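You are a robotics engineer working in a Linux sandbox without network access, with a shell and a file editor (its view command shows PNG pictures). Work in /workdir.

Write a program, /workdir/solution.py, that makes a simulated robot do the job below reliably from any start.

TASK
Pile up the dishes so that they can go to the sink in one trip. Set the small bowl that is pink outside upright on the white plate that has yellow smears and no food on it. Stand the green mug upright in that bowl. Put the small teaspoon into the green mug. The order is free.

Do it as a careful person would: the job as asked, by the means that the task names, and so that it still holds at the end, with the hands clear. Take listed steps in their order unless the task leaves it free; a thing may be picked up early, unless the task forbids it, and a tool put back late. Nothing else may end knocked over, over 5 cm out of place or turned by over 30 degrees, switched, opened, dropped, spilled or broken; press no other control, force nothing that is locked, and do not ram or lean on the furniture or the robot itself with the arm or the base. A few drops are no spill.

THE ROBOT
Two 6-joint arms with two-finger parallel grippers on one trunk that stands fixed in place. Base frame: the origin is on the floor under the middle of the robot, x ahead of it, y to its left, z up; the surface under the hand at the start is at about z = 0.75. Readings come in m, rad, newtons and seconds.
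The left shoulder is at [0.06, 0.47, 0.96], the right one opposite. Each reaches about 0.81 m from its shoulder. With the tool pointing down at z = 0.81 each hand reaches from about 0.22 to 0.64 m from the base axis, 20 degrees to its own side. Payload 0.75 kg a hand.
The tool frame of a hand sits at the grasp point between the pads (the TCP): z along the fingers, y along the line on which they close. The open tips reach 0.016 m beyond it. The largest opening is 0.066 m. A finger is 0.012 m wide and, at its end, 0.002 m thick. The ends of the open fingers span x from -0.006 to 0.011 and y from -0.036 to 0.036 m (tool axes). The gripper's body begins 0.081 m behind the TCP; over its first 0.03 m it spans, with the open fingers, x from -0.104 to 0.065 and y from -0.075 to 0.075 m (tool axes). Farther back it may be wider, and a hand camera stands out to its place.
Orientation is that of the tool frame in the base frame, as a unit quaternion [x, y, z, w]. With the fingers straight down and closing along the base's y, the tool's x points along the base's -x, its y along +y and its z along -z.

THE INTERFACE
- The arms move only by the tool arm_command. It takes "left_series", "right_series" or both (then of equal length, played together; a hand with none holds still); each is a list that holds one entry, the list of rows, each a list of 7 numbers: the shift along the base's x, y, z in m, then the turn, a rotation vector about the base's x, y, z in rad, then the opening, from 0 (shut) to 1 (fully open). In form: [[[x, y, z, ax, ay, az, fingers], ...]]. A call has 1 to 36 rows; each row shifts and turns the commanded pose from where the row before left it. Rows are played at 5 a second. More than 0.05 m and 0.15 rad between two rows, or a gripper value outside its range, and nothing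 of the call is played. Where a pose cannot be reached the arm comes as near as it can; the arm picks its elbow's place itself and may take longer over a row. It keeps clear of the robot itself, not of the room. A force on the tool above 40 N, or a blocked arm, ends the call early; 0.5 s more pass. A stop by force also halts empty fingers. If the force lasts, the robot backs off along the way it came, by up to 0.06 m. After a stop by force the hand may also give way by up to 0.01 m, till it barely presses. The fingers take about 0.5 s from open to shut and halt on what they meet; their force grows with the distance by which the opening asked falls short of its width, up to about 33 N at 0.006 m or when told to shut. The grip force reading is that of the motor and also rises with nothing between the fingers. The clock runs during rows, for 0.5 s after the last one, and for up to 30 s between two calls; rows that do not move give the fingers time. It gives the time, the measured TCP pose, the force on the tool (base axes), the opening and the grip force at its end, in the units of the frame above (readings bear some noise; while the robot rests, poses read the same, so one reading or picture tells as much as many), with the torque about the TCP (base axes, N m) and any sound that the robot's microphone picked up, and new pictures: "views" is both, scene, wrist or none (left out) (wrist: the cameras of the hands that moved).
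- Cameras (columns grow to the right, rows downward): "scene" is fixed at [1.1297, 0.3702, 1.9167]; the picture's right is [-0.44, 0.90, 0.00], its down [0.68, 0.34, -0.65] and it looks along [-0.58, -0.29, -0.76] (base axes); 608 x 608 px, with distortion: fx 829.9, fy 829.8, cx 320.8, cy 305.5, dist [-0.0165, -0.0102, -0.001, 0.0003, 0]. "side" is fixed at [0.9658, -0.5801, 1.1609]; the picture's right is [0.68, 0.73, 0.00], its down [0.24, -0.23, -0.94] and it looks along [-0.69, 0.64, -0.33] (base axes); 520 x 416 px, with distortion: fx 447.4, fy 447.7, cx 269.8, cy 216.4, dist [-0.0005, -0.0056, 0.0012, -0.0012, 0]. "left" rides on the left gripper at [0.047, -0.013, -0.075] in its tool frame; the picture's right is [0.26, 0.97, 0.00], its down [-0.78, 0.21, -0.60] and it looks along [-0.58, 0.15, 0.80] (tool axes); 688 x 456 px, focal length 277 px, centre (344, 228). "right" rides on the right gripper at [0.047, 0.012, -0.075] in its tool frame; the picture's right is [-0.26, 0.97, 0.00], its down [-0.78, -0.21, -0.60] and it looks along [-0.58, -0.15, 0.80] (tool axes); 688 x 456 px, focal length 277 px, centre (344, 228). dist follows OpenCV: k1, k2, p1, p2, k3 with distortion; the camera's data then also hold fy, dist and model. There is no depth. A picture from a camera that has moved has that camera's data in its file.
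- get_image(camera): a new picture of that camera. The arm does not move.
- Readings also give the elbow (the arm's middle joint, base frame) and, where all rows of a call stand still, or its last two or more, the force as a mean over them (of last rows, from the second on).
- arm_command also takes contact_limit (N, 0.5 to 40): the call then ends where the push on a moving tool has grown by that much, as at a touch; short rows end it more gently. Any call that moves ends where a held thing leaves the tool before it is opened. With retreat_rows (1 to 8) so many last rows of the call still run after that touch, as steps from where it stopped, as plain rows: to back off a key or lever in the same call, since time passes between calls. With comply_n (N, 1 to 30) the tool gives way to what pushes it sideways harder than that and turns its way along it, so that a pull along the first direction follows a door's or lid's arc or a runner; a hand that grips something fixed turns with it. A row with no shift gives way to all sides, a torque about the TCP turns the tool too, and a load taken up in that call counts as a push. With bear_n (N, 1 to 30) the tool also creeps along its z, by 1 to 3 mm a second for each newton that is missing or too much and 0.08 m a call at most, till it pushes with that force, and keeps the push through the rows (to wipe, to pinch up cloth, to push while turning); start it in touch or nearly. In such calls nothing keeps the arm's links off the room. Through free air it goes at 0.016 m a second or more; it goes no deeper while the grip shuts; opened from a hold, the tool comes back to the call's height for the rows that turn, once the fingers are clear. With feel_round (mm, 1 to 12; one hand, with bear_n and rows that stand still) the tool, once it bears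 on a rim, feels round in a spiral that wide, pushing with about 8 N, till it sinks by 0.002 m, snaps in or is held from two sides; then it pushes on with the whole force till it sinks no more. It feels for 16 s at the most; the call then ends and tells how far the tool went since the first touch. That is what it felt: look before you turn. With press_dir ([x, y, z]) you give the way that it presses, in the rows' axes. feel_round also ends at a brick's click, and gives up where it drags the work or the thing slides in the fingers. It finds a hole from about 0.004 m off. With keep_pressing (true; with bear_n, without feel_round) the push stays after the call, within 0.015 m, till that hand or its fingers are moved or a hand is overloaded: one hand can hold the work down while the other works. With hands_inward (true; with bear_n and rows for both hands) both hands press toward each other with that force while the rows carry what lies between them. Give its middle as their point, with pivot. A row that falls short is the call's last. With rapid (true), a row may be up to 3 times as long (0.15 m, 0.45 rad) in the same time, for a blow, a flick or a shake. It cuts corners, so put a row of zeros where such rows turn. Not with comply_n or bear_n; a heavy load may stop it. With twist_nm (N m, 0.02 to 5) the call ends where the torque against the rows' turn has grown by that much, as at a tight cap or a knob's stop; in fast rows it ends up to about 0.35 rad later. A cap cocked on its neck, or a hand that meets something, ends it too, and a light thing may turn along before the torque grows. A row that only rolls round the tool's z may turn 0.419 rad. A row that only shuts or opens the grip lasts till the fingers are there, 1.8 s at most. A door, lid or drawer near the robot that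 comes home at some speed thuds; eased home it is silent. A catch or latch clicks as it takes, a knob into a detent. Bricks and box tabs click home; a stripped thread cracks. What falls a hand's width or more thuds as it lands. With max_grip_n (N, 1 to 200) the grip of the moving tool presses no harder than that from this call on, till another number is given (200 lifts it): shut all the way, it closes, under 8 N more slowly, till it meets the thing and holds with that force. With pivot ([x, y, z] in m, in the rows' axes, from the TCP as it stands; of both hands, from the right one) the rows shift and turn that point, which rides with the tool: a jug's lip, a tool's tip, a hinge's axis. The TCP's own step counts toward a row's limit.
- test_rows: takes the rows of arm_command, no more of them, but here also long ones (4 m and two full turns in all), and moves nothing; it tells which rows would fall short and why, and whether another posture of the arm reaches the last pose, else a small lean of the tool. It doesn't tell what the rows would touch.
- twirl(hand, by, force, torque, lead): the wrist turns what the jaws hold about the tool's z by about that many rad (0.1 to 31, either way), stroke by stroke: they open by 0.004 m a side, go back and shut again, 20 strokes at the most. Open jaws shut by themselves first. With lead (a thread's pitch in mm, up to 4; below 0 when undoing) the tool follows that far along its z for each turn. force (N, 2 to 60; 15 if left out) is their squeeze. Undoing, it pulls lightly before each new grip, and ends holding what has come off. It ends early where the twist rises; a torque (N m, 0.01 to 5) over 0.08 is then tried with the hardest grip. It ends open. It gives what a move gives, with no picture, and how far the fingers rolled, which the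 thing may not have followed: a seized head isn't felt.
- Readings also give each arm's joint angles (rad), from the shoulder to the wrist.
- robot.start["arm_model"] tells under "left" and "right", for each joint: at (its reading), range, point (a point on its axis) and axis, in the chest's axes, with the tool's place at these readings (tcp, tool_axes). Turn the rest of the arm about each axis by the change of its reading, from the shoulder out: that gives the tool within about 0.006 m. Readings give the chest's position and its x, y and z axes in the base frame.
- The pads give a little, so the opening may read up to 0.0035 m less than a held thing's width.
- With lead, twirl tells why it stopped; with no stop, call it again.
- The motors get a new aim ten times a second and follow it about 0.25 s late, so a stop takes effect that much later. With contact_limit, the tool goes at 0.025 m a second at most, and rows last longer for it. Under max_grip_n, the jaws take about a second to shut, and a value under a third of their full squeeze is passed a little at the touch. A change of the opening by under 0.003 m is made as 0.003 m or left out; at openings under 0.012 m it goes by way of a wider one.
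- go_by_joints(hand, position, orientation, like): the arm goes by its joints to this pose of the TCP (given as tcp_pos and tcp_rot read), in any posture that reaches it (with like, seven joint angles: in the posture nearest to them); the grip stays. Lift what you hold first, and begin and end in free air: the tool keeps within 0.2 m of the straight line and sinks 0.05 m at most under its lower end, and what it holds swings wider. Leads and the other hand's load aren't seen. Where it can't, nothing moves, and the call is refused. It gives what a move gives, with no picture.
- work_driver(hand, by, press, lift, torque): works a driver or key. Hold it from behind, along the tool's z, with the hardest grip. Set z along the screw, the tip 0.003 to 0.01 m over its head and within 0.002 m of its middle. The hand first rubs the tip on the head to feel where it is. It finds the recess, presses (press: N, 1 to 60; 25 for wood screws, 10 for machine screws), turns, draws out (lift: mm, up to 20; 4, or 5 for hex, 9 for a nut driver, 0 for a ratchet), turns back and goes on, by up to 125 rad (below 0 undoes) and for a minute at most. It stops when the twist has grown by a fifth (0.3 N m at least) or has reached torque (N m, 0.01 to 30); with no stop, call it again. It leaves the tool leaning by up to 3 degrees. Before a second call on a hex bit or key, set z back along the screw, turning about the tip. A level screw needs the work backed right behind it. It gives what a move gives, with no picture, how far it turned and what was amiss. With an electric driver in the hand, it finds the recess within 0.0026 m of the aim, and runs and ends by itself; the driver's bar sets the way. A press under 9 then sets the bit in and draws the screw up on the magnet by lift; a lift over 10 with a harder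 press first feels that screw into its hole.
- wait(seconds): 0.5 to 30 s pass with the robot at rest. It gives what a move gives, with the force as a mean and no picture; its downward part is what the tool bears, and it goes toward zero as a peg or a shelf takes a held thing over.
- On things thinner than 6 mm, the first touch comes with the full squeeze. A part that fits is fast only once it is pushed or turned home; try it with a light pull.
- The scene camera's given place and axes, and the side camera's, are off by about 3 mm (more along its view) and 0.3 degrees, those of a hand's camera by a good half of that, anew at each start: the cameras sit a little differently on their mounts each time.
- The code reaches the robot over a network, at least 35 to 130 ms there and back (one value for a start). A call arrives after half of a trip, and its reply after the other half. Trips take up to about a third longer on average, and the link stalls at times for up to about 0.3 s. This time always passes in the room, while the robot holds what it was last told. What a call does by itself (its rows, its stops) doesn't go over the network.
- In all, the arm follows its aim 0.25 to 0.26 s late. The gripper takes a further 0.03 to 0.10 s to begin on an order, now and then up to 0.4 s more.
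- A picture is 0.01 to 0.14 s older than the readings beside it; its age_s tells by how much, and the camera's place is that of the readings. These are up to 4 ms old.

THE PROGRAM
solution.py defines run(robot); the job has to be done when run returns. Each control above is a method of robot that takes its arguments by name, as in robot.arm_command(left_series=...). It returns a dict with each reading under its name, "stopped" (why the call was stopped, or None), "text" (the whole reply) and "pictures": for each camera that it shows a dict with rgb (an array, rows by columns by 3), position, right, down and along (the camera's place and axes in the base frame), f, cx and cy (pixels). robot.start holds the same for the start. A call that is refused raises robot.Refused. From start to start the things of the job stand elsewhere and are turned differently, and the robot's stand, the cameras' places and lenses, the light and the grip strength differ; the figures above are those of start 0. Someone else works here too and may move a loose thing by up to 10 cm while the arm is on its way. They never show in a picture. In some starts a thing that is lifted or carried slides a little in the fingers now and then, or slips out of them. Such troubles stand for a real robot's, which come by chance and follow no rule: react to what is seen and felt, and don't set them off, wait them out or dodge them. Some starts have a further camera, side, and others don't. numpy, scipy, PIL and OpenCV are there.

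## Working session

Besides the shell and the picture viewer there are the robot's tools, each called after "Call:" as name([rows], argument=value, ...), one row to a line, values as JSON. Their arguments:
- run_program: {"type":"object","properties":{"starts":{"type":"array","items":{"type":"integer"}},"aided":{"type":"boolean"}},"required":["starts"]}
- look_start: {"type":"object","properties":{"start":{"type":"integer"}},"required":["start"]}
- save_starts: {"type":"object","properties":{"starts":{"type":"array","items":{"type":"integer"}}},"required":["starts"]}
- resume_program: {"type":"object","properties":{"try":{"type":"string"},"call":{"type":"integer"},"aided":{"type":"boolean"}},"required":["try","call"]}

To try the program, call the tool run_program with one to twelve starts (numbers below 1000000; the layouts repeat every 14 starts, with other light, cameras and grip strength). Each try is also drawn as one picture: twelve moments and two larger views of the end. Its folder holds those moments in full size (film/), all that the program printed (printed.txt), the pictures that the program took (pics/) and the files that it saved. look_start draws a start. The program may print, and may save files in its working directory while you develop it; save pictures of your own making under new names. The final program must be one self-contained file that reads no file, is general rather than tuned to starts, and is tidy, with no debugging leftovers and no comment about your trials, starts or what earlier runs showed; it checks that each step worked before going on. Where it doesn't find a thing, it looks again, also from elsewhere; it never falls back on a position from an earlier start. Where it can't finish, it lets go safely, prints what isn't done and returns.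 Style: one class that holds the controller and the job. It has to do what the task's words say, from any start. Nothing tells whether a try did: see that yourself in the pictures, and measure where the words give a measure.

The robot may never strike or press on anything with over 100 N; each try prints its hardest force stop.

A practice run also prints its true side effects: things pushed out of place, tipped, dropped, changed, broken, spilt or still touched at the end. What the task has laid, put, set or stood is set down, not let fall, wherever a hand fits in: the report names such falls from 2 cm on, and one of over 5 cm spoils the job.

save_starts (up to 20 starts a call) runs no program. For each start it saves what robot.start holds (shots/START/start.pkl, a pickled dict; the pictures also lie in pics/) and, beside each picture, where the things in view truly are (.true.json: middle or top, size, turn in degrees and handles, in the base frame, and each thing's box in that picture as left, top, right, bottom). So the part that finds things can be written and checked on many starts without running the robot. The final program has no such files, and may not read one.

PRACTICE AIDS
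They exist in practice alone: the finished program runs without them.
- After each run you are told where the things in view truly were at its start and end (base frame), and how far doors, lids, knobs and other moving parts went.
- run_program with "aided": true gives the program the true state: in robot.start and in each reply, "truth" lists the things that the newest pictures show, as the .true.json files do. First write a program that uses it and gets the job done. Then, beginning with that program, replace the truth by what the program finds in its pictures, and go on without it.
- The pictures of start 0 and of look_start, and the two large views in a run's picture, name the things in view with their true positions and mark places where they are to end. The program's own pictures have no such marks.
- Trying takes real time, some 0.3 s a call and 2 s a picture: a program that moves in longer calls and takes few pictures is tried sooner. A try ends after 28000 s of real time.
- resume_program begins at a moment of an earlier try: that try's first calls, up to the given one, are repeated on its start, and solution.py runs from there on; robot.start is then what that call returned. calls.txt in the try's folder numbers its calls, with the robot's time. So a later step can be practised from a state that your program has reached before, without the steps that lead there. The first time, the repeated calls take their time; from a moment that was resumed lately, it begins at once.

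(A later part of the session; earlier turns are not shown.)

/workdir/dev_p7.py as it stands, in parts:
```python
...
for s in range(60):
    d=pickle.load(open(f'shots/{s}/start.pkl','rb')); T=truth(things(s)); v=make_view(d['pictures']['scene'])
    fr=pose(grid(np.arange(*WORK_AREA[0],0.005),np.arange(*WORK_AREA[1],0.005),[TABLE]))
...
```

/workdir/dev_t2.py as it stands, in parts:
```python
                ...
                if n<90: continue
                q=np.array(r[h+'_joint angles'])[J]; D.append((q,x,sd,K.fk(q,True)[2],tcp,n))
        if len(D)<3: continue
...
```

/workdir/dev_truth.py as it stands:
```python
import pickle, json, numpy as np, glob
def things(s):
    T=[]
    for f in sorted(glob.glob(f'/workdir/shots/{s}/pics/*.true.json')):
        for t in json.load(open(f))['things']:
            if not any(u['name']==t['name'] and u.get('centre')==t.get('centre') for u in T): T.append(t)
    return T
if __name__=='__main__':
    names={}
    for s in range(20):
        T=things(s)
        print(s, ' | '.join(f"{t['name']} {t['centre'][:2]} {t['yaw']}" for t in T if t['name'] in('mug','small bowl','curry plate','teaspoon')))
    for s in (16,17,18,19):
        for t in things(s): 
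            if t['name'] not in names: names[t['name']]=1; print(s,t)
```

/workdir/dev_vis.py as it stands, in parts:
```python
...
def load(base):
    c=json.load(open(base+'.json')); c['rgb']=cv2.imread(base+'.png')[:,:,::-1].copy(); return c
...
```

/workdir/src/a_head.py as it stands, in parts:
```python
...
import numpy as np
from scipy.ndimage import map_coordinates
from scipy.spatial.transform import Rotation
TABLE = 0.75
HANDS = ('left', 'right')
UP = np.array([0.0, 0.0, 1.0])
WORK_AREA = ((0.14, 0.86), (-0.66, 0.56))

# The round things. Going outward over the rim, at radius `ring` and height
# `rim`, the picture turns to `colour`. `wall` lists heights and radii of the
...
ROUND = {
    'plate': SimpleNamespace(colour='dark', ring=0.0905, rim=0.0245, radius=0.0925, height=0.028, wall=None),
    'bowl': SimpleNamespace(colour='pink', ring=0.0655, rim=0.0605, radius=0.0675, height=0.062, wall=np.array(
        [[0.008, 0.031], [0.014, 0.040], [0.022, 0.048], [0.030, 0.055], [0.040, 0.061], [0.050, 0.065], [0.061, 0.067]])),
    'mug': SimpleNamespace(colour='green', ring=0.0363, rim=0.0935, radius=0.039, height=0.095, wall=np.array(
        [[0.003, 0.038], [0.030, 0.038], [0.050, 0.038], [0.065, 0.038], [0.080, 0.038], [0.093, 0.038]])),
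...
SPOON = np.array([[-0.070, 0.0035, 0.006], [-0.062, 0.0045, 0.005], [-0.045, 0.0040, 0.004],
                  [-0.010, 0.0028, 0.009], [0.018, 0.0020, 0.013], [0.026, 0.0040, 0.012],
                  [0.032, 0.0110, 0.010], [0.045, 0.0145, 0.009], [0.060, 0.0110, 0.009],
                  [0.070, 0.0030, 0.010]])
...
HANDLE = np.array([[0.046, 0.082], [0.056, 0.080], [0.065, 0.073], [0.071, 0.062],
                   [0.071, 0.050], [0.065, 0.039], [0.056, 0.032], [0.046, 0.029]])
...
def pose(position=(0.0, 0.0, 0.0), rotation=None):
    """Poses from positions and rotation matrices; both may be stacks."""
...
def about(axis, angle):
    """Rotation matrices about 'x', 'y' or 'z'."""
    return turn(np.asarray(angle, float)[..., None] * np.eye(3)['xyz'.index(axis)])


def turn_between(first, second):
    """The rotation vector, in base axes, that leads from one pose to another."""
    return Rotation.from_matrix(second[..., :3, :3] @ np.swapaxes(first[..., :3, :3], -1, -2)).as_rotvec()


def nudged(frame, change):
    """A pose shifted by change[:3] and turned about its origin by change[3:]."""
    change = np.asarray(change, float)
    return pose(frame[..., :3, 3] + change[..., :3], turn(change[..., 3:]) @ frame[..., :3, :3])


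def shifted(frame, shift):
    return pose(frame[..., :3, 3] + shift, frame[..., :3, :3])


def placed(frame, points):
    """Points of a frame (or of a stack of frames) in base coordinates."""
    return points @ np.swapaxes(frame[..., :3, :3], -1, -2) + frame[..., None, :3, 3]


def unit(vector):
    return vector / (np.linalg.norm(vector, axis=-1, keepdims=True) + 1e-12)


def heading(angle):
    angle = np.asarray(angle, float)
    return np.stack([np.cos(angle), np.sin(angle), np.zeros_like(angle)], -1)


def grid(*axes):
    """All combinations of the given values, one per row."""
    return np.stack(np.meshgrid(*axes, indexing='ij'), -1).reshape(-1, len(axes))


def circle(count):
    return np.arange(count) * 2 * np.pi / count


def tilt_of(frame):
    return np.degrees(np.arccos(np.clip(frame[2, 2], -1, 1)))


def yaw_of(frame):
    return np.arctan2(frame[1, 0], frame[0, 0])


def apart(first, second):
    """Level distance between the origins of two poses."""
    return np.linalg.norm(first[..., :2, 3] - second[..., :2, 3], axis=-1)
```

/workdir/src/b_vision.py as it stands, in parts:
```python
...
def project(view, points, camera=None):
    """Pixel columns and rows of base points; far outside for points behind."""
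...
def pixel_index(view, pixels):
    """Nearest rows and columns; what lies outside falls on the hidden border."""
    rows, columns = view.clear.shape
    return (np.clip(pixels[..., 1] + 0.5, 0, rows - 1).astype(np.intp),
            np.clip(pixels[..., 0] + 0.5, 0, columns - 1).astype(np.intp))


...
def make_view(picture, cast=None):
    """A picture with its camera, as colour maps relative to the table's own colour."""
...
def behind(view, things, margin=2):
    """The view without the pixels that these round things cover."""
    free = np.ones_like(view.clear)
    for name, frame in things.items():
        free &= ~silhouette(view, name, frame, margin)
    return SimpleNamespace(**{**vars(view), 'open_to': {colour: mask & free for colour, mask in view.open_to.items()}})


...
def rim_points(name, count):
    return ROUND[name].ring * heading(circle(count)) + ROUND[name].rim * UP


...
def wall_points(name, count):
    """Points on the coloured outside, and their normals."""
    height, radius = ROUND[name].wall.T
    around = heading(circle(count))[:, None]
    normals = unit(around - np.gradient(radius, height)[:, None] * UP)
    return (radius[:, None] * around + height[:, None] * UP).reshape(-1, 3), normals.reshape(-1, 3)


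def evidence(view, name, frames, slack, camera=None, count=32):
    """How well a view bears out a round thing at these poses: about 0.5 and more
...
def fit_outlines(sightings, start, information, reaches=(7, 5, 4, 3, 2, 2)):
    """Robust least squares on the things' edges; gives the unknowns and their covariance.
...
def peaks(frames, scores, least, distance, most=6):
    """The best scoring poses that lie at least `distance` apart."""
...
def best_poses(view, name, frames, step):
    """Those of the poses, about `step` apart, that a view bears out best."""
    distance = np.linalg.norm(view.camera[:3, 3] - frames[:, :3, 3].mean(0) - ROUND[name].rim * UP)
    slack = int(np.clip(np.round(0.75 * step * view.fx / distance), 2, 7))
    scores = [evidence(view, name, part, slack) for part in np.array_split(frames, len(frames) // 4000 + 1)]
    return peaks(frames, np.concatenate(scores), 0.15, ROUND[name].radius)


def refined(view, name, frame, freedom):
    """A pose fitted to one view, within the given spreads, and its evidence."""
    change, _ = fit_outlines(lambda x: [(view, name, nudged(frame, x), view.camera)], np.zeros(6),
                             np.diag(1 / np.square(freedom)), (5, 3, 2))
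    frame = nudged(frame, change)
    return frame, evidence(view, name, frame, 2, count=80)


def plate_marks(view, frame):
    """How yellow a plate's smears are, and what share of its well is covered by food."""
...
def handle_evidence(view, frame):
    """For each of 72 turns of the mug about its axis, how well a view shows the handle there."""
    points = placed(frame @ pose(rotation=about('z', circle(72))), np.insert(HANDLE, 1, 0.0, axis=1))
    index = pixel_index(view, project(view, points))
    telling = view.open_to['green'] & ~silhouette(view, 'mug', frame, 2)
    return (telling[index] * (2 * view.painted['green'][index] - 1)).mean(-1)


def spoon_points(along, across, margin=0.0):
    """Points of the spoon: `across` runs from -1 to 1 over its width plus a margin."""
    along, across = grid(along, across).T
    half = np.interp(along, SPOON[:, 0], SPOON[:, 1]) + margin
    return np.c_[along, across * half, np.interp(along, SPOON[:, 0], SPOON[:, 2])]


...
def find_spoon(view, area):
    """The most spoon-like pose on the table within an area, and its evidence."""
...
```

View /workdir/viz/a.png

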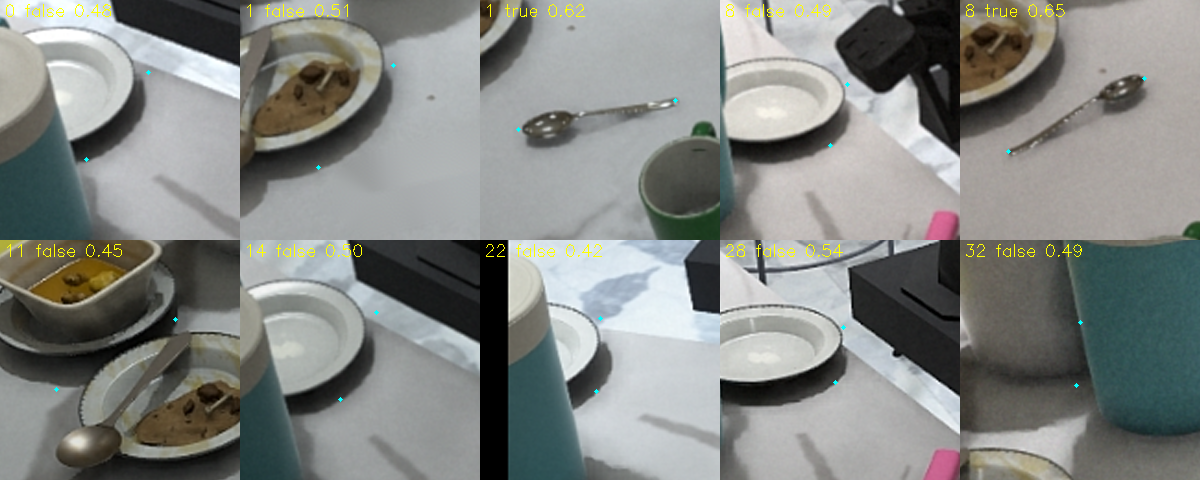

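```bash
cd /workdir; cat >> src/b_vision.py <<'E'


def searched(score, start, covariance):
    """The best scoring values within a prior, found by ever narrower sampling."""
    draws = np.random.default_rng(0).standard_normal((2000, len(start)))
    draws[0] = 0.0
    best = np.zeros(len(start))
    root = np.linalg.cholesky(covariance)
    for scale, slack, count in ((1.3, 7, 2000), (0.5, 4, 800), (0.2, 2, 500)):
        tries = best + scale * draws[:count]
        best = tries[(score(start + tries @ root.T, slack) - 0.005 * np.square(tries).sum(1)).argmax()]
    return start + root @ best


def exposure(view, name, frame, camera=None):
    """The share of a round thing's rim that a view would show."""
    index = pixel_index(view, project(view, placed(frame, rim_points(name, 80)), camera))
    return view.open_to[ROUND[name].colour][index].mean()


def shows(view, name, frame, camera=None, slack=3):
    """Whether a view bears out a round thing at this pose, as far as it is in sight."""
    return evidence(view, name, frame, slack, camera, 80) > max(0.08, 0.35 * exposure(view, name, frame, camera))


def on_level(area, step, height=TABLE):
    return pose(grid(np.arange(*area[0], step), np.arange(*area[1], step), [height]))


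def around(frame, reach):
    return [(middle - reach, middle + reach) for middle in frame[:2, 3]]


def find_round(view, name, area, height=TABLE):
    """Poses of round things of a kind that stand in an area, with their evidence, best first."""
    found = [refined(view, name, frame, LEVEL) for frame, _ in best_poses(view, name, on_level(area, 0.005, height), 0.005)]
    return sorted(found, key=lambda item: -item[1])


def find_jugs(view):
    """Places on the table above which a tall teal body shows."""
    spots = on_level(WORK_AREA, 0.015)
    body = np.concatenate([0.04 * heading(circle(6)) + height * UP for height in (0.0, 0.04, 0.08, 0.12)])
    index = pixel_index(view, project(view, placed(spots, body)))
    teal = (view.maps['teal'][index] > 0.05) & ~view.painted['green'][index]
    scores = np.where(view.clear[index], 2.0 * teal - 1, 0).mean(-1)
    return [frame for frame, _ in peaks(spots, scores, 0.3, 0.15, most=2)]
E
python - <<'E'
s=open('/workdir/src/a_head.py').read()
s=s.replace("WORK_AREA = ((0.14, 0.86), (-0.66, 0.56))\n","WORK_AREA = ((0.14, 0.86), (-0.66, 0.56))\nLEVEL = (0.01, 0.01, 1e-5, 1e-5, 1e-5, 1e-5)\n")
s=s.replace("""    'plate': SimpleNamespace(colour='dark', ring=0.0905, rim=0.0245, radius=0.0925, height=0.028, wall=None),
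    'bowl': SimpleNamespace(colour='pink', ring=0.0655, rim=0.0605, radius=0.0675, height=0.062, wall=np.array(""","""    'plate': SimpleNamespace(colour='dark', ring=0.0905, rim=0.0245, radius=0.0925, height=0.028, floor=0.008, wall=None),
    'bowl': SimpleNamespace(colour='pink', ring=0.0655, rim=0.0605, radius=0.0675, height=0.062, floor=0.014, wall=np.array(""")
s=s.replace("radius=0.039, height=0.095, wall","radius=0.039, height=0.095, floor=0.010, wall")
open('/workdir/src/a_head.py','w').write(s)
E
cat > src/c_arms.py <<'E'


# ---------------------------------------------------------------------- arms

SHOULDER = {'left': np.array([0.06, 0.47, 0.96]), 'right': np.array([0.06, -0.47, 0.96])}
UPPER_ARM, FOREARM, HAND, FULL_GAP = np.array([0.0595, 0.0, 0.3]), 0.3, 0.2, 0.066
PARKED = np.array([0.0, -0.55, 1.95, 0.0, 1.74, 0.0])


def forward(hand, joints):
    """Tool poses from the angles of waist, shoulder, elbow, forearm, wrist and hand."""
    waist, shoulder, elbow, roll, wrist, spin = np.moveaxis(joints, -1, 0)
    forearm = about('z', waist) @ about('y', shoulder + elbow)
    tool = forearm @ about('z', roll) @ about('y', wrist) @ about('z', spin)
    return pose(SHOULDER[hand] + about('z', waist) @ about('y', shoulder) @ UPPER_ARM
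                + FOREARM * forearm[..., 2] + HAND * tool[..., 2], tool)


def inverse(hand, tools):
    """Joint angles for tool poses, with the elbow up and the wrist bent down."""
    x, y, z = np.moveaxis(tools[..., :3, 3] - HAND * tools[..., :3, 2] - SHOULDER[hand], -1, 0)
    upper = np.linalg.norm(UPPER_ARM)
    span = np.clip(np.sqrt(x * x + y * y + z * z), 0.05, upper + FOREARM - 0.001)
    waist, slope = np.arctan2(y, x), np.arctan2(np.hypot(x, y), z)
    shoulder = (slope - np.arccos((upper ** 2 + span ** 2 - FOREARM ** 2) / (2 * upper * span))
                - np.arctan2(UPPER_ARM[0], UPPER_ARM[2]))
    forearm = slope + np.arccos((FOREARM ** 2 + span ** 2 - upper ** 2) / (2 * FOREARM * span))
    rest = np.swapaxes(about('z', waist) @ about('y', forearm), -1, -2) @ tools[..., :3, :3]
    return np.stack([waist, shoulder, forearm - shoulder, np.arctan2(rest[..., 1, 2], rest[..., 0, 2]),
                     np.arccos(np.clip(rest[..., 2, 2], -1, 1)), np.arctan2(rest[..., 2, 1], -rest[..., 2, 0])], -1)


def wrist_reach(joints):
    """Level distance of the wrist from the shoulder."""
    shoulder, elbow = joints[..., 1], joints[..., 2]
    return UPPER_ARM[0] * np.cos(shoulder) + UPPER_ARM[2] * np.sin(shoulder) + FOREARM * np.sin(shoulder + elbow)


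def strain(joints):
    """How near postures come to the arm's limits: 0 is easy, 1 is the most to be planned for."""
    waist, shoulder, elbow, roll, wrist, spin = np.moveaxis(joints, -1, 0)
    measures = ((np.abs(waist), 1.3, 1.7), (shoulder, 1.0, 1.15), (elbow, 1.0, 0.6), (np.abs(roll), 2.0, 2.7),
                (wrist, 0.7, 0.38), (wrist, 1.85, 2.05), (np.abs(spin), 2.3, 2.8), (wrist_reach(joints), 0.24, 0.17))
    return np.max([(value - easy) / (most - easy) for value, easy, most in measures], 0).clip(0)


def lead(joints, sliding):
    """How far the motors' aim lies beyond the joints, against sag and against
    friction in the way (-1 to 1) in which each joint last slid."""
    reach = wrist_reach(joints)
    beyond = np.array([0.004, 0.002, 0.0065, 0.003, 0.003, 0.003]) * sliding
    beyond[..., 1] += reach * (0.028 * sliding[..., 1] - 0.05)
    return beyond


def paced(hand, path, speed):
    """A joint path cut into steps of up to `speed` metres that begin and end gently."""
    steps = np.maximum(np.linalg.norm(np.diff(forward(hand, path)[:, :3, 3], axis=0), axis=1),
                       0.25 * np.abs(np.diff(path, axis=0)).max(1))
    way = np.r_[0.0, np.cumsum(steps)]
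    time = np.linspace(0, 1, int(1.5 * way[-1] / speed) + 2)
    return np.stack([np.interp(way[-1] * time ** 2 * (3 - 2 * time), way, joint) for joint in path.T], -1)


def straight(start, goal, count=12):
    """Poses on the straight way from one pose to another."""
    change = np.r_[goal[:3, 3] - start[:3, 3], turn_between(start, goal)]
    return nudged(start, np.linspace(0, 1, count)[:, None] * change)


# ------------------------------------------------------------ room and grasps

# The hand as points of the tool frame: its body with camera and wrist, and its fingers.
BODY = np.r_[grid(np.linspace(-0.104, 0.065, 5), np.linspace(-0.075, 0.075, 5), [-0.081]),
             grid((-0.104, 0.075), (-0.075, 0.075), [-0.115]), grid([0.06], (-0.03, 0.03), [-0.062]),
             grid((-0.05, 0.05), (-0.05, 0.05), [-0.2])]
FINGERS = np.r_[grid((-0.007, 0.007), (-0.025, 0.025), [0.016]), grid((-0.013, 0.013), (-0.036, 0.036), [-0.02]),
                grid((-0.02, 0.02), (-0.05, 0.05), [-0.055])]
# Obstacles are upright cylinders: x, y, radius and height of the top.
TABLE_TOP = np.array([[0.0, 0.0, 9.0, TABLE]])
MAST = np.array([[0.0, 0.0, 0.07, 2.0]])
SUPPORT = {'bowl': 'plate', 'mug': 'bowl', 'spoon': 'mug'}
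OPEN_GAP = {'bowl': 0.05, 'mug': 0.042, 'spoon': 0.04}
SPOON_HOLD = -0.025


def cylinders(name, frame):
    """A thing as obstacles."""
    if name == 'spoon':
        parts = np.array([[along, 0.0, 0.014, 0.012] for along in (-0.06, -0.03, 0.0, 0.03, 0.058)])
    else:
        parts = np.array([[0.0, 0.0, ROUND[name].height, ROUND[name].radius]] + [[0.06, 0.0, 0.088, 0.018]] * (name == 'mug'))
    tops = placed(frame, parts[:, :3])
    return np.c_[tops[:, :2], parts[:, 3], tops[:, 2]]


def underside(name):
    """Points of a thing that meet an obstacle first."""
    if name == 'spoon':
        return spoon_points(SPOON[:, 0], (-1, 1))
    wall = wall_points(name, 14)[0].reshape(14, -1, 3)[:, ::3].reshape(-1, 3)
    return np.r_[wall, np.insert(HANDLE[3:], 1, 0.0, axis=1)] if name == 'mug' else wall


def gaps(points, obstacles):
    """How far points lie beside and above each obstacle."""
    beside = np.hypot(points[..., None, 0] - obstacles[:, 0], points[..., None, 1] - obstacles[:, 1]) - obstacles[:, 2]
    return beside, points[..., None, 2] - obstacles[:, 3]


def clearance(points, obstacles):
    return np.maximum(*gaps(points, obstacles)).min((-2, -1))


def rise_over(points, obstacles, margin):
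    """How far each set of points has to rise to clear the obstacles by a margin."""
    beside, above = gaps(points, obstacles)
    return np.where(beside < margin, margin - above, 0.0).max((-2, -1)).clip(0)


def ramped(rises, positions, slope=1.5):
    """Rises along a way, begun and ended early enough to be taken at a slope."""
    way = np.r_[0.0, np.cumsum(np.linalg.norm(np.diff(positions, axis=0), axis=1))]
    return (rises - slope * np.abs(way[:, None] - way)).max(1)


def grasps(name):
    """Ways to pinch a thing, as tool poses in its frame, and what each costs."""
    down = pose(rotation=about('y', np.pi))
    if name == 'spoon':
        roll, pitch, flip = grid(np.radians([-15, 0, 15]), np.radians(np.arange(-45, 46, 7.5)), (0.0, np.pi)).T
        tools = (pose((SPOON_HOLD, 0.0, 0.002), about('x', roll) @ about('y', pitch) @ about('z', flip))
                 @ down @ pose((0.0, 0.0, -0.016)))
        return tools, (pitch / 0.8) ** 2 + (roll / 0.25) ** 2
    lean, depth = (np.radians(18), 0.011) if name == 'bowl' else (0.0, 0.015)
    turns = circle(24) if name == 'bowl' else circle(24)[4:-3]
    side, pitch, flip = grid(turns, np.radians(np.arange(-50, 51, 10)), (0.0, np.pi)).T
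    rim = pose((ROUND[name].radius - 0.002, 0.0, ROUND[name].height), about('y', lean) @ about('z', np.pi / 2))
    tools = (pose(rotation=about('z', side)) @ rim
             @ pose(-depth * np.sqrt(np.cos(pitch))[:, None] * UP, about('y', pitch) @ about('z', flip)) @ down)
    return tools, (pitch / 0.7) ** 2 + (pitch / 0.7) ** 4


def raised(tools, distance):
    """Tool poses moved upward within the plane between the pads."""
    closing = tools[..., :3, 1]
    return shifted(tools, distance * unit(UP - closing * closing[..., 2:]))


def standing_off(tools):
    """Where the hand stands to look at what it is about to take or has let go."""
    return shifted(raised(tools, 0.03), -0.04 * tools[..., :3, 2])


def resting_poses(name, support):
    """The poses in which a thing may be left on or in its support."""
    turns = pose(support[:3, 3] + ROUND[SUPPORT[name]].floor * support[:3, 2], about('z', circle(24)))
    if name != 'spoon':
        return turns
    leans = np.radians([-18, 18])
    head_down = pose(np.c_[0.01 * np.sign(leans), 0 * leans, 0 * leans], about('y', np.pi / 2 - leans))
    return (turns[:, None] @ head_down @ pose(-SPOON[-1] * (1, 0, 1))).reshape(-1, 4, 4)
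E
cat > src/d_job.py <<'E'


# ------------------------------------------------------------------- the job

class DishPiler:
    """Sees the dishes, moves the arms and does the job.

    A step that does not go as expected raises RuntimeError; the hand then lets
    go safely and the job goes on from a fresh look at the table.
    """

    def __init__(self, robot):
        self.robot = robot
        self.joints, self.gap = {}, {}
        self.take_readings(robot.start)
        self.sliding = {hand: np.zeros(6) for hand in HANDS}
        self.opening = {hand: 1.0 for hand in HANDS}
        # Where each tool truly is beside its reading, how sure that is, and in which posture it was found.
        self.error = {hand: np.zeros(6) for hand in HANDS}
        self.doubt = {hand: np.diag(np.square([0.008] * 3 + [0.05] * 3)) for hand in HANDS}
        self.checked_at = dict(self.joints)
        self.casts = {}
        self.things = {}
        self.clutter = MAST
        self.handle_votes = np.zeros(72)
        self.held = None

    # ---- motion

    def take_readings(self, reply):
        for hand, side in zip(HANDS, (-1, 1)):
            self.joints[hand] = np.array(reply[hand + '_joint angles'])[[0, 1, 3, 4, 5, 6]] * (side, 1, 1, side, 1, side)
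            self.gap[hand] = reply[hand + '_finger_gap']

    def tool(self, hand):
        return nudged(forward(hand, self.joints[hand]), self.error[hand])

    def solve(self, hand, tools):
        return inverse(hand, nudged(tools, -self.error[hand]))

    def send(self, hand, moves):
        rows = np.c_[moves, np.full(len(moves), self.opening[hand])]
        for part in np.array_split(rows, (len(rows) + 35) // 36):
            reply = self.robot.arm_command(**{hand + '_series': [part.tolist()]})
            self.take_readings(reply)
            if reply['stopped']:
                raise RuntimeError(f'the {hand} arm was stopped: {reply["stopped"]}')

    def set_gap(self, hand, gap):
        self.opening[hand] = gap / FULL_GAP
        self.send(hand, np.zeros((2, 6)))

    def follow(self, hand, path, speed):
        """Go along a joint path, with the aim ahead of the joints by their sag and friction."""
        path = paced(hand, np.vstack([self.joints[hand], path]), speed)
        sliding = [self.sliding[hand]]
        for step in np.diff(path, axis=0):
            sliding.append(np.clip(sliding[-1] + step / 0.002, -1, 1))
        self.sliding[hand] = sliding[-1]
        aims = forward(hand, path + lead(path, np.array(sliding)))
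        moves = np.c_[np.diff(aims[:, :3, 3], axis=0), turn_between(aims[:-1], aims[1:])]
        pieces = np.maximum(np.linalg.norm(moves[:, :3], axis=1) / 0.048,
                            np.linalg.norm(moves[:, 3:], axis=1) / 0.145).astype(int) + 1
        self.send(hand, np.repeat(moves / pieces[:, None], pieces, axis=0))

    def settle(self, hand, goal, tolerance=0.002):
        for _ in range(4):
            tool = self.tool(hand)
            if max(np.linalg.norm(goal[:3, 3] - tool[:3, 3]), 0.12 * np.linalg.norm(turn_between(tool, goal))) < tolerance:
                return
            self.follow(hand, self.solve(hand, goal), 0.015)

    def smooth(self, path):
        return strain(path).max() < 1.3 and np.abs(np.diff(path, axis=0)).max() < 0.6

    def glide(self, hand, goal, speed=0.015, tolerance=0.002):
        """Move the tool along a straight line."""
        path = self.solve(hand, straight(self.tool(hand), goal))
        if not self.smooth(path):
            raise RuntimeError(f'the {hand} arm cannot go straight there')
        self.follow(hand, path, speed)
        self.settle(hand, goal, tolerance)

    def travel(self, hand, goal):
        """Swing to a posture, raised by the shoulder over all that stands on the table."""
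        path = np.linspace(self.joints[hand], goal, 40)
        points = np.r_[BODY, FINGERS]
        obstacles = np.r_[self.obstacles()[1:], TABLE_TOP]
        if self.held:
            points = np.r_[points, placed(self.held.pose, underside(self.held.name))]
        else:
            obstacles[-1, 3] += 0.1
        tools = forward(hand, path)
        far = (np.linalg.norm(tools[:, :3, 3] - tools[[0, -1], None, :3, 3], axis=-1).max(1) > 0.05).any()
        lifted = path.copy()
        for _ in range(4 * far):
            tools = nudged(forward(hand, lifted), self.error[hand])
            rises = ramped(rise_over(placed(tools, points), obstacles, 0.04), tools[:, :3, 3])
            lifted[:, 1] -= rises / np.maximum(np.linalg.norm((tools[:, :3, 3] - SHOULDER[hand])[:, :2], axis=1), 0.3)
        self.follow(hand, np.vstack([lifted, goal]), 0.02 if self.held else 0.04)

    def park(self, hand):
        if np.abs(self.joints[hand] - PARKED).max() > 0.1:
            self.travel(hand, PARKED)

    def land(self, hand, expected):
        """Lower the tool in short steps till it is borne, at about the expected height."""
        start = self.tool(hand)
        heights = [start[2, 3]]
        while heights[-1] > expected - 0.018:
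            self.follow(hand, self.solve(hand, shifted(start, (heights[-1] - 0.004 - start[2, 3]) * UP)), 0.01)
            heights.append(self.tool(hand)[2, 3])
            steps = 2 if heights[-1] < expected + 0.007 else 4
            if len(heights) > steps and heights[-1 - steps] - heights[-1] < 0.0015 * steps:
                break
        return heights[-1] - expected

    # ---- seeing

    def snap(self, camera, picture=None):
        view = make_view(picture or self.robot.get_image(camera=camera)['pictures'][camera], self.casts.get(camera))
        self.casts[camera] = view.cast
        return view

    def standing(self):
        """The round things that are not in the hand, uppermost first."""
        return {name: self.things[name] for name in ('mug', 'bowl', 'plate')
                if name in self.things and not (self.held and self.held.name == name)}

    def stacked(self, name):
        support = self.standing().get(SUPPORT.get(name))
        return support is not None and name in self.things and apart(self.things[name], support) < 0.05

    def uncovered(self, view, name):
        """A view without what stands or is held in front of a round thing."""
        order = ['mug', 'bowl', 'plate']
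        if self.held and self.held.name in order:
            order.insert(0, order.pop(order.index(self.held.name)))
        return behind(view, {other: self.things[other] for other in order[:order.index(name)] if other in self.things})

    def freedom(self, name, spread):
        """Spreads of a standing thing's pose; a mug in the bowl may lean."""
        if name == 'mug' and self.stacked(name):
            return np.array([spread, spread, 0.002, 0.08, 0.08, 1e-5])
        return np.array([spread, spread, 1e-5, 1e-5, 1e-5, 1e-5])

    def relocate(self, view, name, area, least):
        """Search an area for a round thing and note its place; False if it does not show there."""
        view = self.uncovered(view, name)
        found = [frame for frame, score in find_round(view, name, area) if score > least]
        if name == 'plate' and not self.stacked('bowl'):
            found = [frame for frame in found for yellow, food in [plate_marks(view, frame)] if yellow > 0.02 and food < 0.1]
        if not found:
            return False
        known = self.things.get(name)
        if name == 'mug' and known is not None and apart(known, found[0]) < 0.01:
            found[0][:3, :3] = about('z', yaw_of(known))
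        elif name == 'mug':
            self.handle_votes[:] = 0.0
        self.things[name] = found[0]
        return True

    def rest_on_support(self, view, name):
        """Slide a thing along the line of sight to the height of what it stands on, and fit it there."""
        frame = self.things[name]
        height = TABLE
        if self.stacked(name):
            height = self.things[SUPPORT[name]][2, 3] + ROUND[SUPPORT[name]].floor
        sight = view.camera[:3, 3] - frame[:3, 3]
        frame = shifted(frame, sight * (height - frame[2, 3]) / sight[2])
        self.things[name] = refined(self.uncovered(view, name), name, frame, self.freedom(name, 0.01))[0]

    def note_handle(self, view):
        """Turn the mug's frame toward where the views so far show its handle."""
        mug = self.things['mug']
        mug = mug @ pose(rotation=about('z', -yaw_of(mug)))
        self.handle_votes += handle_evidence(view, mug)
        votes = sum(np.roll(self.handle_votes, step) for step in (-1, 0, 0, 1))
        self.things['mug'] = mug @ pose(rotation=about('z', circle(72)[votes.argmax()]))

    def survey(self):
        """Find everything on the table with both arms out of the way."""
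        for hand in HANDS:
            self.park(hand)
        view = self.snap('scene')
        for name in ('mug', 'bowl', 'plate'):
            known = self.things.get(name)
            if known is not None and self.relocate(view, name, around(known, 0.04), 0.15):
                continue
            if not self.relocate(view, name, WORK_AREA, 0.2):
                self.things.pop(name, None)
        for name in reversed(self.standing()):
            self.rest_on_support(view, name)
        if 'mug' in self.things:
            self.note_handle(view)

        free = behind(view, self.standing(), 4)
        plates = [frame for frame, score in find_round(free, 'plate', WORK_AREA) if score > 0.2]
        free = behind(free, {'plate': frame for frame in plates}, 5)
        cups = [frame for frame, score in find_round(free, 'cup', WORK_AREA) if score > 0.4]
        self.clutter = np.array([MAST[0]] + [[*frame[:2, 3], radius, TABLE + height] for frames, radius, height in (
            (plates, 0.1, 0.045), (cups, 0.05, 0.1), (find_jugs(view), 0.1, 0.24)) for frame in frames])
        spoon, score = find_spoon(free, WORK_AREA)
        self.things.pop('spoon', None)
        if score > 0.5:
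            self.things['spoon'] = spoon
        return view

    def look(self, hand, pictures=None):
        """Fit the hand's true pose, what it holds and what stands around to the scene
        picture and the hand's own. Gives, for each camera, the round things it bears out."""
        scene, wrist = (self.snap(camera, pictures and pictures[camera]) for camera in ('scene', hand))
        read = forward(hand, self.joints[hand])
        mount = np.linalg.inv(read) @ wrist.camera
        moved = np.abs(self.joints[hand] - self.checked_at[hand]).max()
        doubt = self.doubt[hand] + np.diag(np.square([min(0.001 + 0.004 * moved, 0.004)] * 3
                                                     + [min(0.01 + 0.03 * moved, 0.035)] * 3))
        error, held = self.error[hand], self.held if self.held and self.held.name in ROUND else None
        wrist.camera = nudged(read, error) @ mount

        background = wrist
        if held:
            in_hand = np.diag(np.square([0.004, 0.002, 0.004, 0.08, 0.08, 0.05]))
            slide = searched(lambda x, slack: evidence(wrist, held.name, nudged(np.eye(4), x) @ held.pose, slack, mount),
                             np.zeros(6), in_hand)
            self.things[held.name] = nudged(read, error) @ nudged(np.eye(4), slide) @ held.pose
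            background = behind(wrist, {held.name: self.things[held.name]}, 4)

        for name, frame in self.standing().items():
            if not shows(self.uncovered(scene, name), name, frame) and self.relocate(scene, name, around(frame, 0.13), 0.3):
                self.rest_on_support(scene, name)
        standing = self.standing()

        def agreement(errors, slack):
            cameras = nudged(read, errors) @ mount
            return sum(evidence(background, name, np.broadcast_to(frame, cameras.shape), slack, cameras)
                       for name, frame in standing.items())

        found = searched(agreement, error, doubt)
        wrist.camera = nudged(read, found) @ mount
        names = list(standing) + [held.name] * bool(held)
        if held:
            self.things[held.name] = nudged(read, found) @ nudged(np.eye(4), slide) @ held.pose

        def sightings():
            views = [(camera, name, self.uncovered(view, name)) for camera, view in (('scene', scene), (hand, wrist)) for name in names]
            return [(camera, name, view) for camera, name, view in views if shows(view, name, self.things[name], slack=4)]

        seen = sightings()

        def state(x):
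            tool = nudged(read, error + x[:6])
            frames = {name: nudged(frame, x[6 + 6 * i:12 + 6 * i]) for i, (name, frame) in enumerate(standing.items())}
            if held:
                frames[held.name] = tool @ nudged(np.eye(4), x[-6:]) @ held.pose
            return frames, {'scene': scene.camera, hand: tool @ mount}

        def drawn(x):
            frames, cameras = state(x)
            return [(view, name, frames[name], cameras[camera]) for camera, name, view in seen]

        priors = [doubt] + [np.diag(self.freedom(name, 0.003) ** 2) for name in standing] + ([in_hand] if held else [])
        x = np.r_[found - error, np.zeros(6 * len(standing)), slide if held else []]
        if seen:
            x, covariance = fit_outlines(drawn, x, np.linalg.inv(block_diag(*priors)), (5, 4, 3, 2, 2))
            frames, cameras = state(x)
            self.things.update(frames)
            self.error[hand], self.doubt[hand], self.checked_at[hand] = error + x[:6], covariance[:6, :6], self.joints[hand]
            if held:
                held.pose = nudged(np.eye(4), x[-6:]) @ held.pose
        wrist.camera = self.tool(hand) @ mount
        seen = sightings()
        if 'mug' in standing and (hand, 'mug') in [sighting[:2] for sighting in seen]:
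            self.note_handle(wrist)
        return SimpleNamespace(scene=scene, wrist=wrist, in_scene={name for camera, name, _ in seen if camera == 'scene'},
                               in_wrist={name for camera, name, _ in seen if camera == hand})

    # ---- planning

    def obstacles(self, *leave_out):
        leave_out += (self.held.name,) if self.held else ()
        return np.concatenate([self.clutter] + [cylinders(name, frame) for name, frame in self.things.items()
                                                if name not in leave_out])

    def hold_costs(self, hand, name, frames, holds):
        """What it costs to hold a thing at each of these poses in each of these ways; inf where it can't be."""
        tools = frames[:, None] @ holds
        rise = 0.1 * (frames[:, None, 2, 0] < -0.5) + 0.06 + 0.03 * (name == 'mug')
        stages = np.stack([tools, standing_off(tools), shifted(tools, rise[..., None] * UP)])
        joints = self.solve(hand, stages)
        strains = strain(joints).max(0)
        usable = (strains < 1) & (np.ptp(joints, axis=0).max(-1) < 1.0)
        costs = np.full(usable.shape, np.inf)
        tools = tools[usable]
        support = (SUPPORT[name],) if name != 'mug' else ()
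        room = np.minimum(clearance(placed(tools, BODY), np.r_[self.obstacles(name), TABLE_TOP]),
                          clearance(placed(tools, FINGERS), self.obstacles(name, *support)) + 0.008)
        costs[usable] = np.where(room > 0.012, 1.5 * strains[usable] ** 2 + 3 * np.clip((0.04 - room) / 0.028, 0, 1) ** 2, np.inf)
        return costs, joints[0]

    def route(self, hand, name, hold, start, goal):
        """The joint path on which an upright thing is carried over the others to above its goal, or None."""
        swing = (yaw_of(goal @ np.linalg.inv(start)) + np.pi) % (2 * np.pi) - np.pi
        share = np.linspace(0, 1, 30)
        points = np.r_[underside(name), placed(hold, BODY)]
        for angle in (swing, swing - 2 * np.pi * np.sign(swing)):
            frames = pose(start[:3, 3] + share[:, None] * (goal[:3, 3] - start[:3, 3]),
                          about('z', angle * (share - 1) + yaw_of(goal)))
            rises = rise_over(placed(frames, points), np.r_[self.obstacles(name), TABLE_TOP], 0.022)
            path = self.solve(hand, shifted(frames, ramped(rises, frames[:, :3, 3])[:, None] * UP) @ hold)
            if self.smooth(path):
                return path
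        return None

    def cheapest(self, name, pick, put, goals):
        """The cheapest pair of a grasp and a goal between which the thing can be carried."""
        holds, options = grasps(name)[0], []
        for hand in HANDS:
            (first, start), (second, end) = pick[hand], put[hand]
            total = first + second + 0.08 * np.square(end - start)[..., 3:].sum(-1)
            for flat in np.argsort(total, axis=None)[:60]:
                options.append((total.flat[flat], hand, *np.unravel_index(flat, total.shape)))
        for cost, hand, goal, hold in sorted(option for option in options if option[0] < np.inf):
            if name == 'spoon' or self.route(hand, name, holds[hold], self.things[name], goals[goal]) is not None:
                return SimpleNamespace(cost=cost, hand=hand, hold=holds[hold], goal=goals[goal], direct=True)
        return SimpleNamespace(cost=np.inf)

    def free_spots(self, name):
        """Poses on the bare table amid the dishes at which a thing can be left for another grasp."""
        spots = on_level(((0.32, 0.6), (-0.3, 0.25)), 0.04)
        spots = spots[clearance(spots[:, None, :3, 3] - UP, self.obstacles(name)) > 0.095]
        return (spots[:, None] @ pose(rotation=about('z', circle(24 if name == 'spoon' else 4)))).reshape(-1, 4, 4)

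    def plan(self, name):
        """Which hand takes a thing how, and where it goes: to its support, or first to a free spot."""
        holds, effort = grasps(name)
        goals = resting_poses(name, self.things[SUPPORT[name]])
        pick = {hand: self.hold_costs(hand, name, self.things[name][None], holds) for hand in HANDS}
        pick = {hand: (costs + effort, joints) for hand, (costs, joints) in pick.items()}
        put = {hand: self.hold_costs(hand, name, goals, holds) for hand in HANDS}
        best = self.cheapest(name, pick, put, goals)
        spots = self.free_spots(name)
        if best.cost > 4.0 and len(spots):
            stop = {hand: self.hold_costs(hand, name, spots, holds) for hand in HANDS}
            onward = np.min([(stop[hand][0] + effort + put[hand][0].min(0)).min(1) for hand in HANDS], 0) + 3.0
            relay = self.cheapest(name, pick, {hand: (costs + onward[:, None], joints) for hand, (costs, joints) in stop.items()}, spots)
            relay.direct = False
            best = min(best, relay, key=lambda option: option.cost)
        if best.cost == np.inf:
            raise RuntimeError(f'no hand can bring the {name} to the {SUPPORT[name]}')
        return best

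    # ---- handling

    def approach(self, name):
        """Bring a hand before a thing, following the thing if it has been moved."""
        for _ in range(4):
            plan, planned = self.plan(name), self.things[name]
            for hand in HANDS:
                if hand != plan.hand:
                    self.park(hand)
            self.opening[plan.hand] = OPEN_GAP[name] / FULL_GAP
            self.travel(plan.hand, self.solve(plan.hand, shifted(standing_off(planned @ plan.hold), 0.015 * UP)))
            for _ in range(3):
                self.sight(plan.hand, name)
                if apart(self.things[name], planned) > 0.02 or np.linalg.norm(turn_between(self.things[name], planned)) > 0.3:
                    break
                stand = standing_off(self.things[name] @ plan.hold)
                tool = self.tool(plan.hand)
                if np.linalg.norm(stand[:3, 3] - tool[:3, 3]) < 0.008 and np.linalg.norm(turn_between(stand, tool)) < 0.05:
                    return plan
                self.glide(plan.hand, stand)
        raise RuntimeError(f'the {name} does not stay in its place')

    def sight(self, hand, name):
        """Make sure of a thing's place with the hand's camera."""
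        seen = self.look(hand)
        if name == 'spoon':
            for view in (seen.scene, seen.wrist):
                spoon, score = find_spoon(behind(view, self.standing(), 4), around(self.things[name], 0.09))
                if score > 0.45:
                    self.things[name] = spoon
                    seen.in_wrist.add(name)
        if name not in seen.in_wrist | seen.in_scene:
            raise RuntimeError(f'the {name} is not where it was')

    def pick(self, name, plan):
        hand = plan.hand
        grasp = self.things[name] @ plan.hold
        if name == 'spoon':
            self.glide(hand, raised(grasp, 0.018))
            self.land(hand, grasp[2, 3])
        else:
            self.glide(hand, raised(grasp, 0.04), tolerance=0.004)
            self.glide(hand, grasp, 0.01)
            self.look(hand)
        self.set_gap(hand, 0.0)
        tool = self.tool(hand)
        in_hand = np.linalg.inv(tool) @ self.things[name]
        in_hand[1, 3] -= (in_hand @ plan.hold)[1, 3]
        self.held = SimpleNamespace(hand=hand, name=name, pose=in_hand)
        self.glide(hand, shifted(tool, 0.035 * UP), 0.01, 0.008)
        self.check_hold()

    def check_hold(self):
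        hand, name = self.held.hand, self.held.name
        seen = self.look(hand)
        if name == 'spoon':
            self.things[name] = self.tool(hand) @ self.held.pose
            holds = self.gap[hand] > 0.001
        else:
            holds = name in seen.in_wrist and self.things[name][2, 3] > TABLE + 0.008
        if not holds:
            self.held = None
            raise RuntimeError(f'the {name} is not in the hand')
        return seen

    def goal_of(self, name, plan):
        """The planned goal, moved along with the support."""
        if not plan.direct:
            return plan.goal
        goals = resting_poses(name, self.things[SUPPORT[name]])
        return goals[np.abs(goals[:, :3, :3] - plan.goal[:3, :3]).sum((1, 2)).argmin()]

    def deliver(self, name, plan):
        """Carry the held thing to its goal and set it down there."""
        hand = plan.hand
        goal, hold = self.goal_of(name, plan), np.linalg.inv(self.held.pose)
        if name == 'spoon':
            heights = (0.11, 0.06, 0.02) if plan.direct else (0.05, 0.02)
            self.travel(hand, self.solve(hand, shifted(goal, heights[0] * UP) @ hold))
        else:
            heights = (0.075, 0.025) if name == 'mug' and plan.direct else (0.04, 0.02)
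            path = self.route(hand, name, hold, self.things[name], shifted(goal, heights[0] * UP))
            if path is None:
                raise RuntimeError(f'the {name} cannot be carried to its goal')
            self.follow(hand, path, 0.02)
        for height in heights:
            for _ in range(3):
                self.check_hold()
                goal = self.goal_of(name, plan)
                off = apart(self.things[name], shifted(goal, 0.0))
                self.glide(hand, shifted(goal, max(height, (self.things[name][2, 3] - goal[2, 3]) * (off > 0.008)) * UP)
                           @ np.linalg.inv(self.held.pose), 0.012)
                if off <= 0.008:
                    break
        self.check_hold()
        goal = self.goal_of(name, plan) @ np.linalg.inv(self.held.pose)
        self.glide(hand, shifted(goal, 0.012 * UP), 0.008)
        self.land(hand, goal[2, 3])
        self.let_go()

    def let_go(self):
        hand, name = self.held.hand, self.held.name
        self.things[name] = self.tool(hand) @ self.held.pose
        self.held = None
        self.set_gap(hand, 0.03)
        self.glide(hand, raised(self.tool(hand), 0.05), 0.012, 0.02)

    # ---- the steps

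    def run(self):
        scene = self.snap('scene', self.robot.start['pictures']['scene'])
        for name in ('mug', 'bowl', 'plate'):
            self.relocate(scene, name, WORK_AREA, 0.2)
        for hand in HANDS:
            self.look(hand, self.robot.start['pictures'])
        for name in ('bowl', 'mug', 'spoon', 'spoon'):
            self.survey()
            if name not in self.things:
                break
            plan = self.approach(name)
            self.pick(name, plan)
            self.deliver(name, plan)
        self.survey()


def run(robot):
    DishPiler(robot).run()
E
sed -i 's/^from scipy.ndimage import map_coordinates/from scipy.linalg import block_diag\nfrom scipy.ndimage import map_coordinates/' src/a_head.py
cat > dev_lib.py <<'E'
import sys,time,pickle,glob,json
exec(''.join(open(f).read() for f in sorted(glob.glob('/workdir/src/[a-d]_*.py'))))
from dev_truth import things
np.set_printoptions(precision=3,suppress=True,linewidth=200)
E
cat > dev_plan.py <<'E'
from dev_lib import *
class R: pass
print(forward('right',PARKED))
for s in map(int,sys.argv[1:]):
    r=R(); r.start=pickle.load(open(f'shots/{s}/start.pkl','rb'))
    r.get_image=lambda camera: r.start
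    j=DishPiler(r); j.park=lambda h:None; t0=time.time(); j.survey(); t1=time.time()
    for h in HANDS: seen=j.look(h,r.start['pictures']); print(s,h,seen.in_wrist,j.error[h][:3]*1000,np.degrees(j.error[h][3:]))
    t2=time.time(); print('  clutter',j.clutter[1:,:3].round(2).tolist())
    for n in ('bowl','mug','spoon'):
        for k in range(3):
            try: p=j.plan(n)
            except RuntimeError as e: print('  ',e); break
            a=j.things[n]@p.hold; b=p.goal@p.hold
            print('  ',n,p.hand,'%.2f'%p.cost,'direct' if p.direct else 'RELAY %s'%p.goal[:2,3],'tilt %.0f %.0f'%(180-tilt_of(a),180-tilt_of(b)),j.solve(p.hand,a).round(1),j.solve(p.hand,b).round(1))
            j.things[n]=p.goal
            if p.direct: break
    print('  times %.1f %.1f %.1f'%(t1-t0,t2-t1,time.time()-t2))
E
python dev_plan.py 0 1 2 3 4 5 6 7 8 9 10 11 12 13
```

```text
[[-1.     0.     0.002  0.25 ]
 [ 0.     1.     0.    -0.47 ]
 [-0.002  0.    -1.     1.098]
 [ 0.     0.     0.     1.   ]]Traceback (most recent call last):
  File "/workdir/dev_plan.py", line 8, in <module>
    for h in HANDS: seen=j.look(h,r.start['pictures']); print(s,h,seen.in_wrist,j.error[h][:3]*1000,np.degrees(j.error[h][3:]))
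                         ~~~~~~^^^^^^^^^^^^^^^^^^^^^^^
  File "<string>", line 887, in look
AttributeError: 'NoneType' object has no attribute 'name'
```

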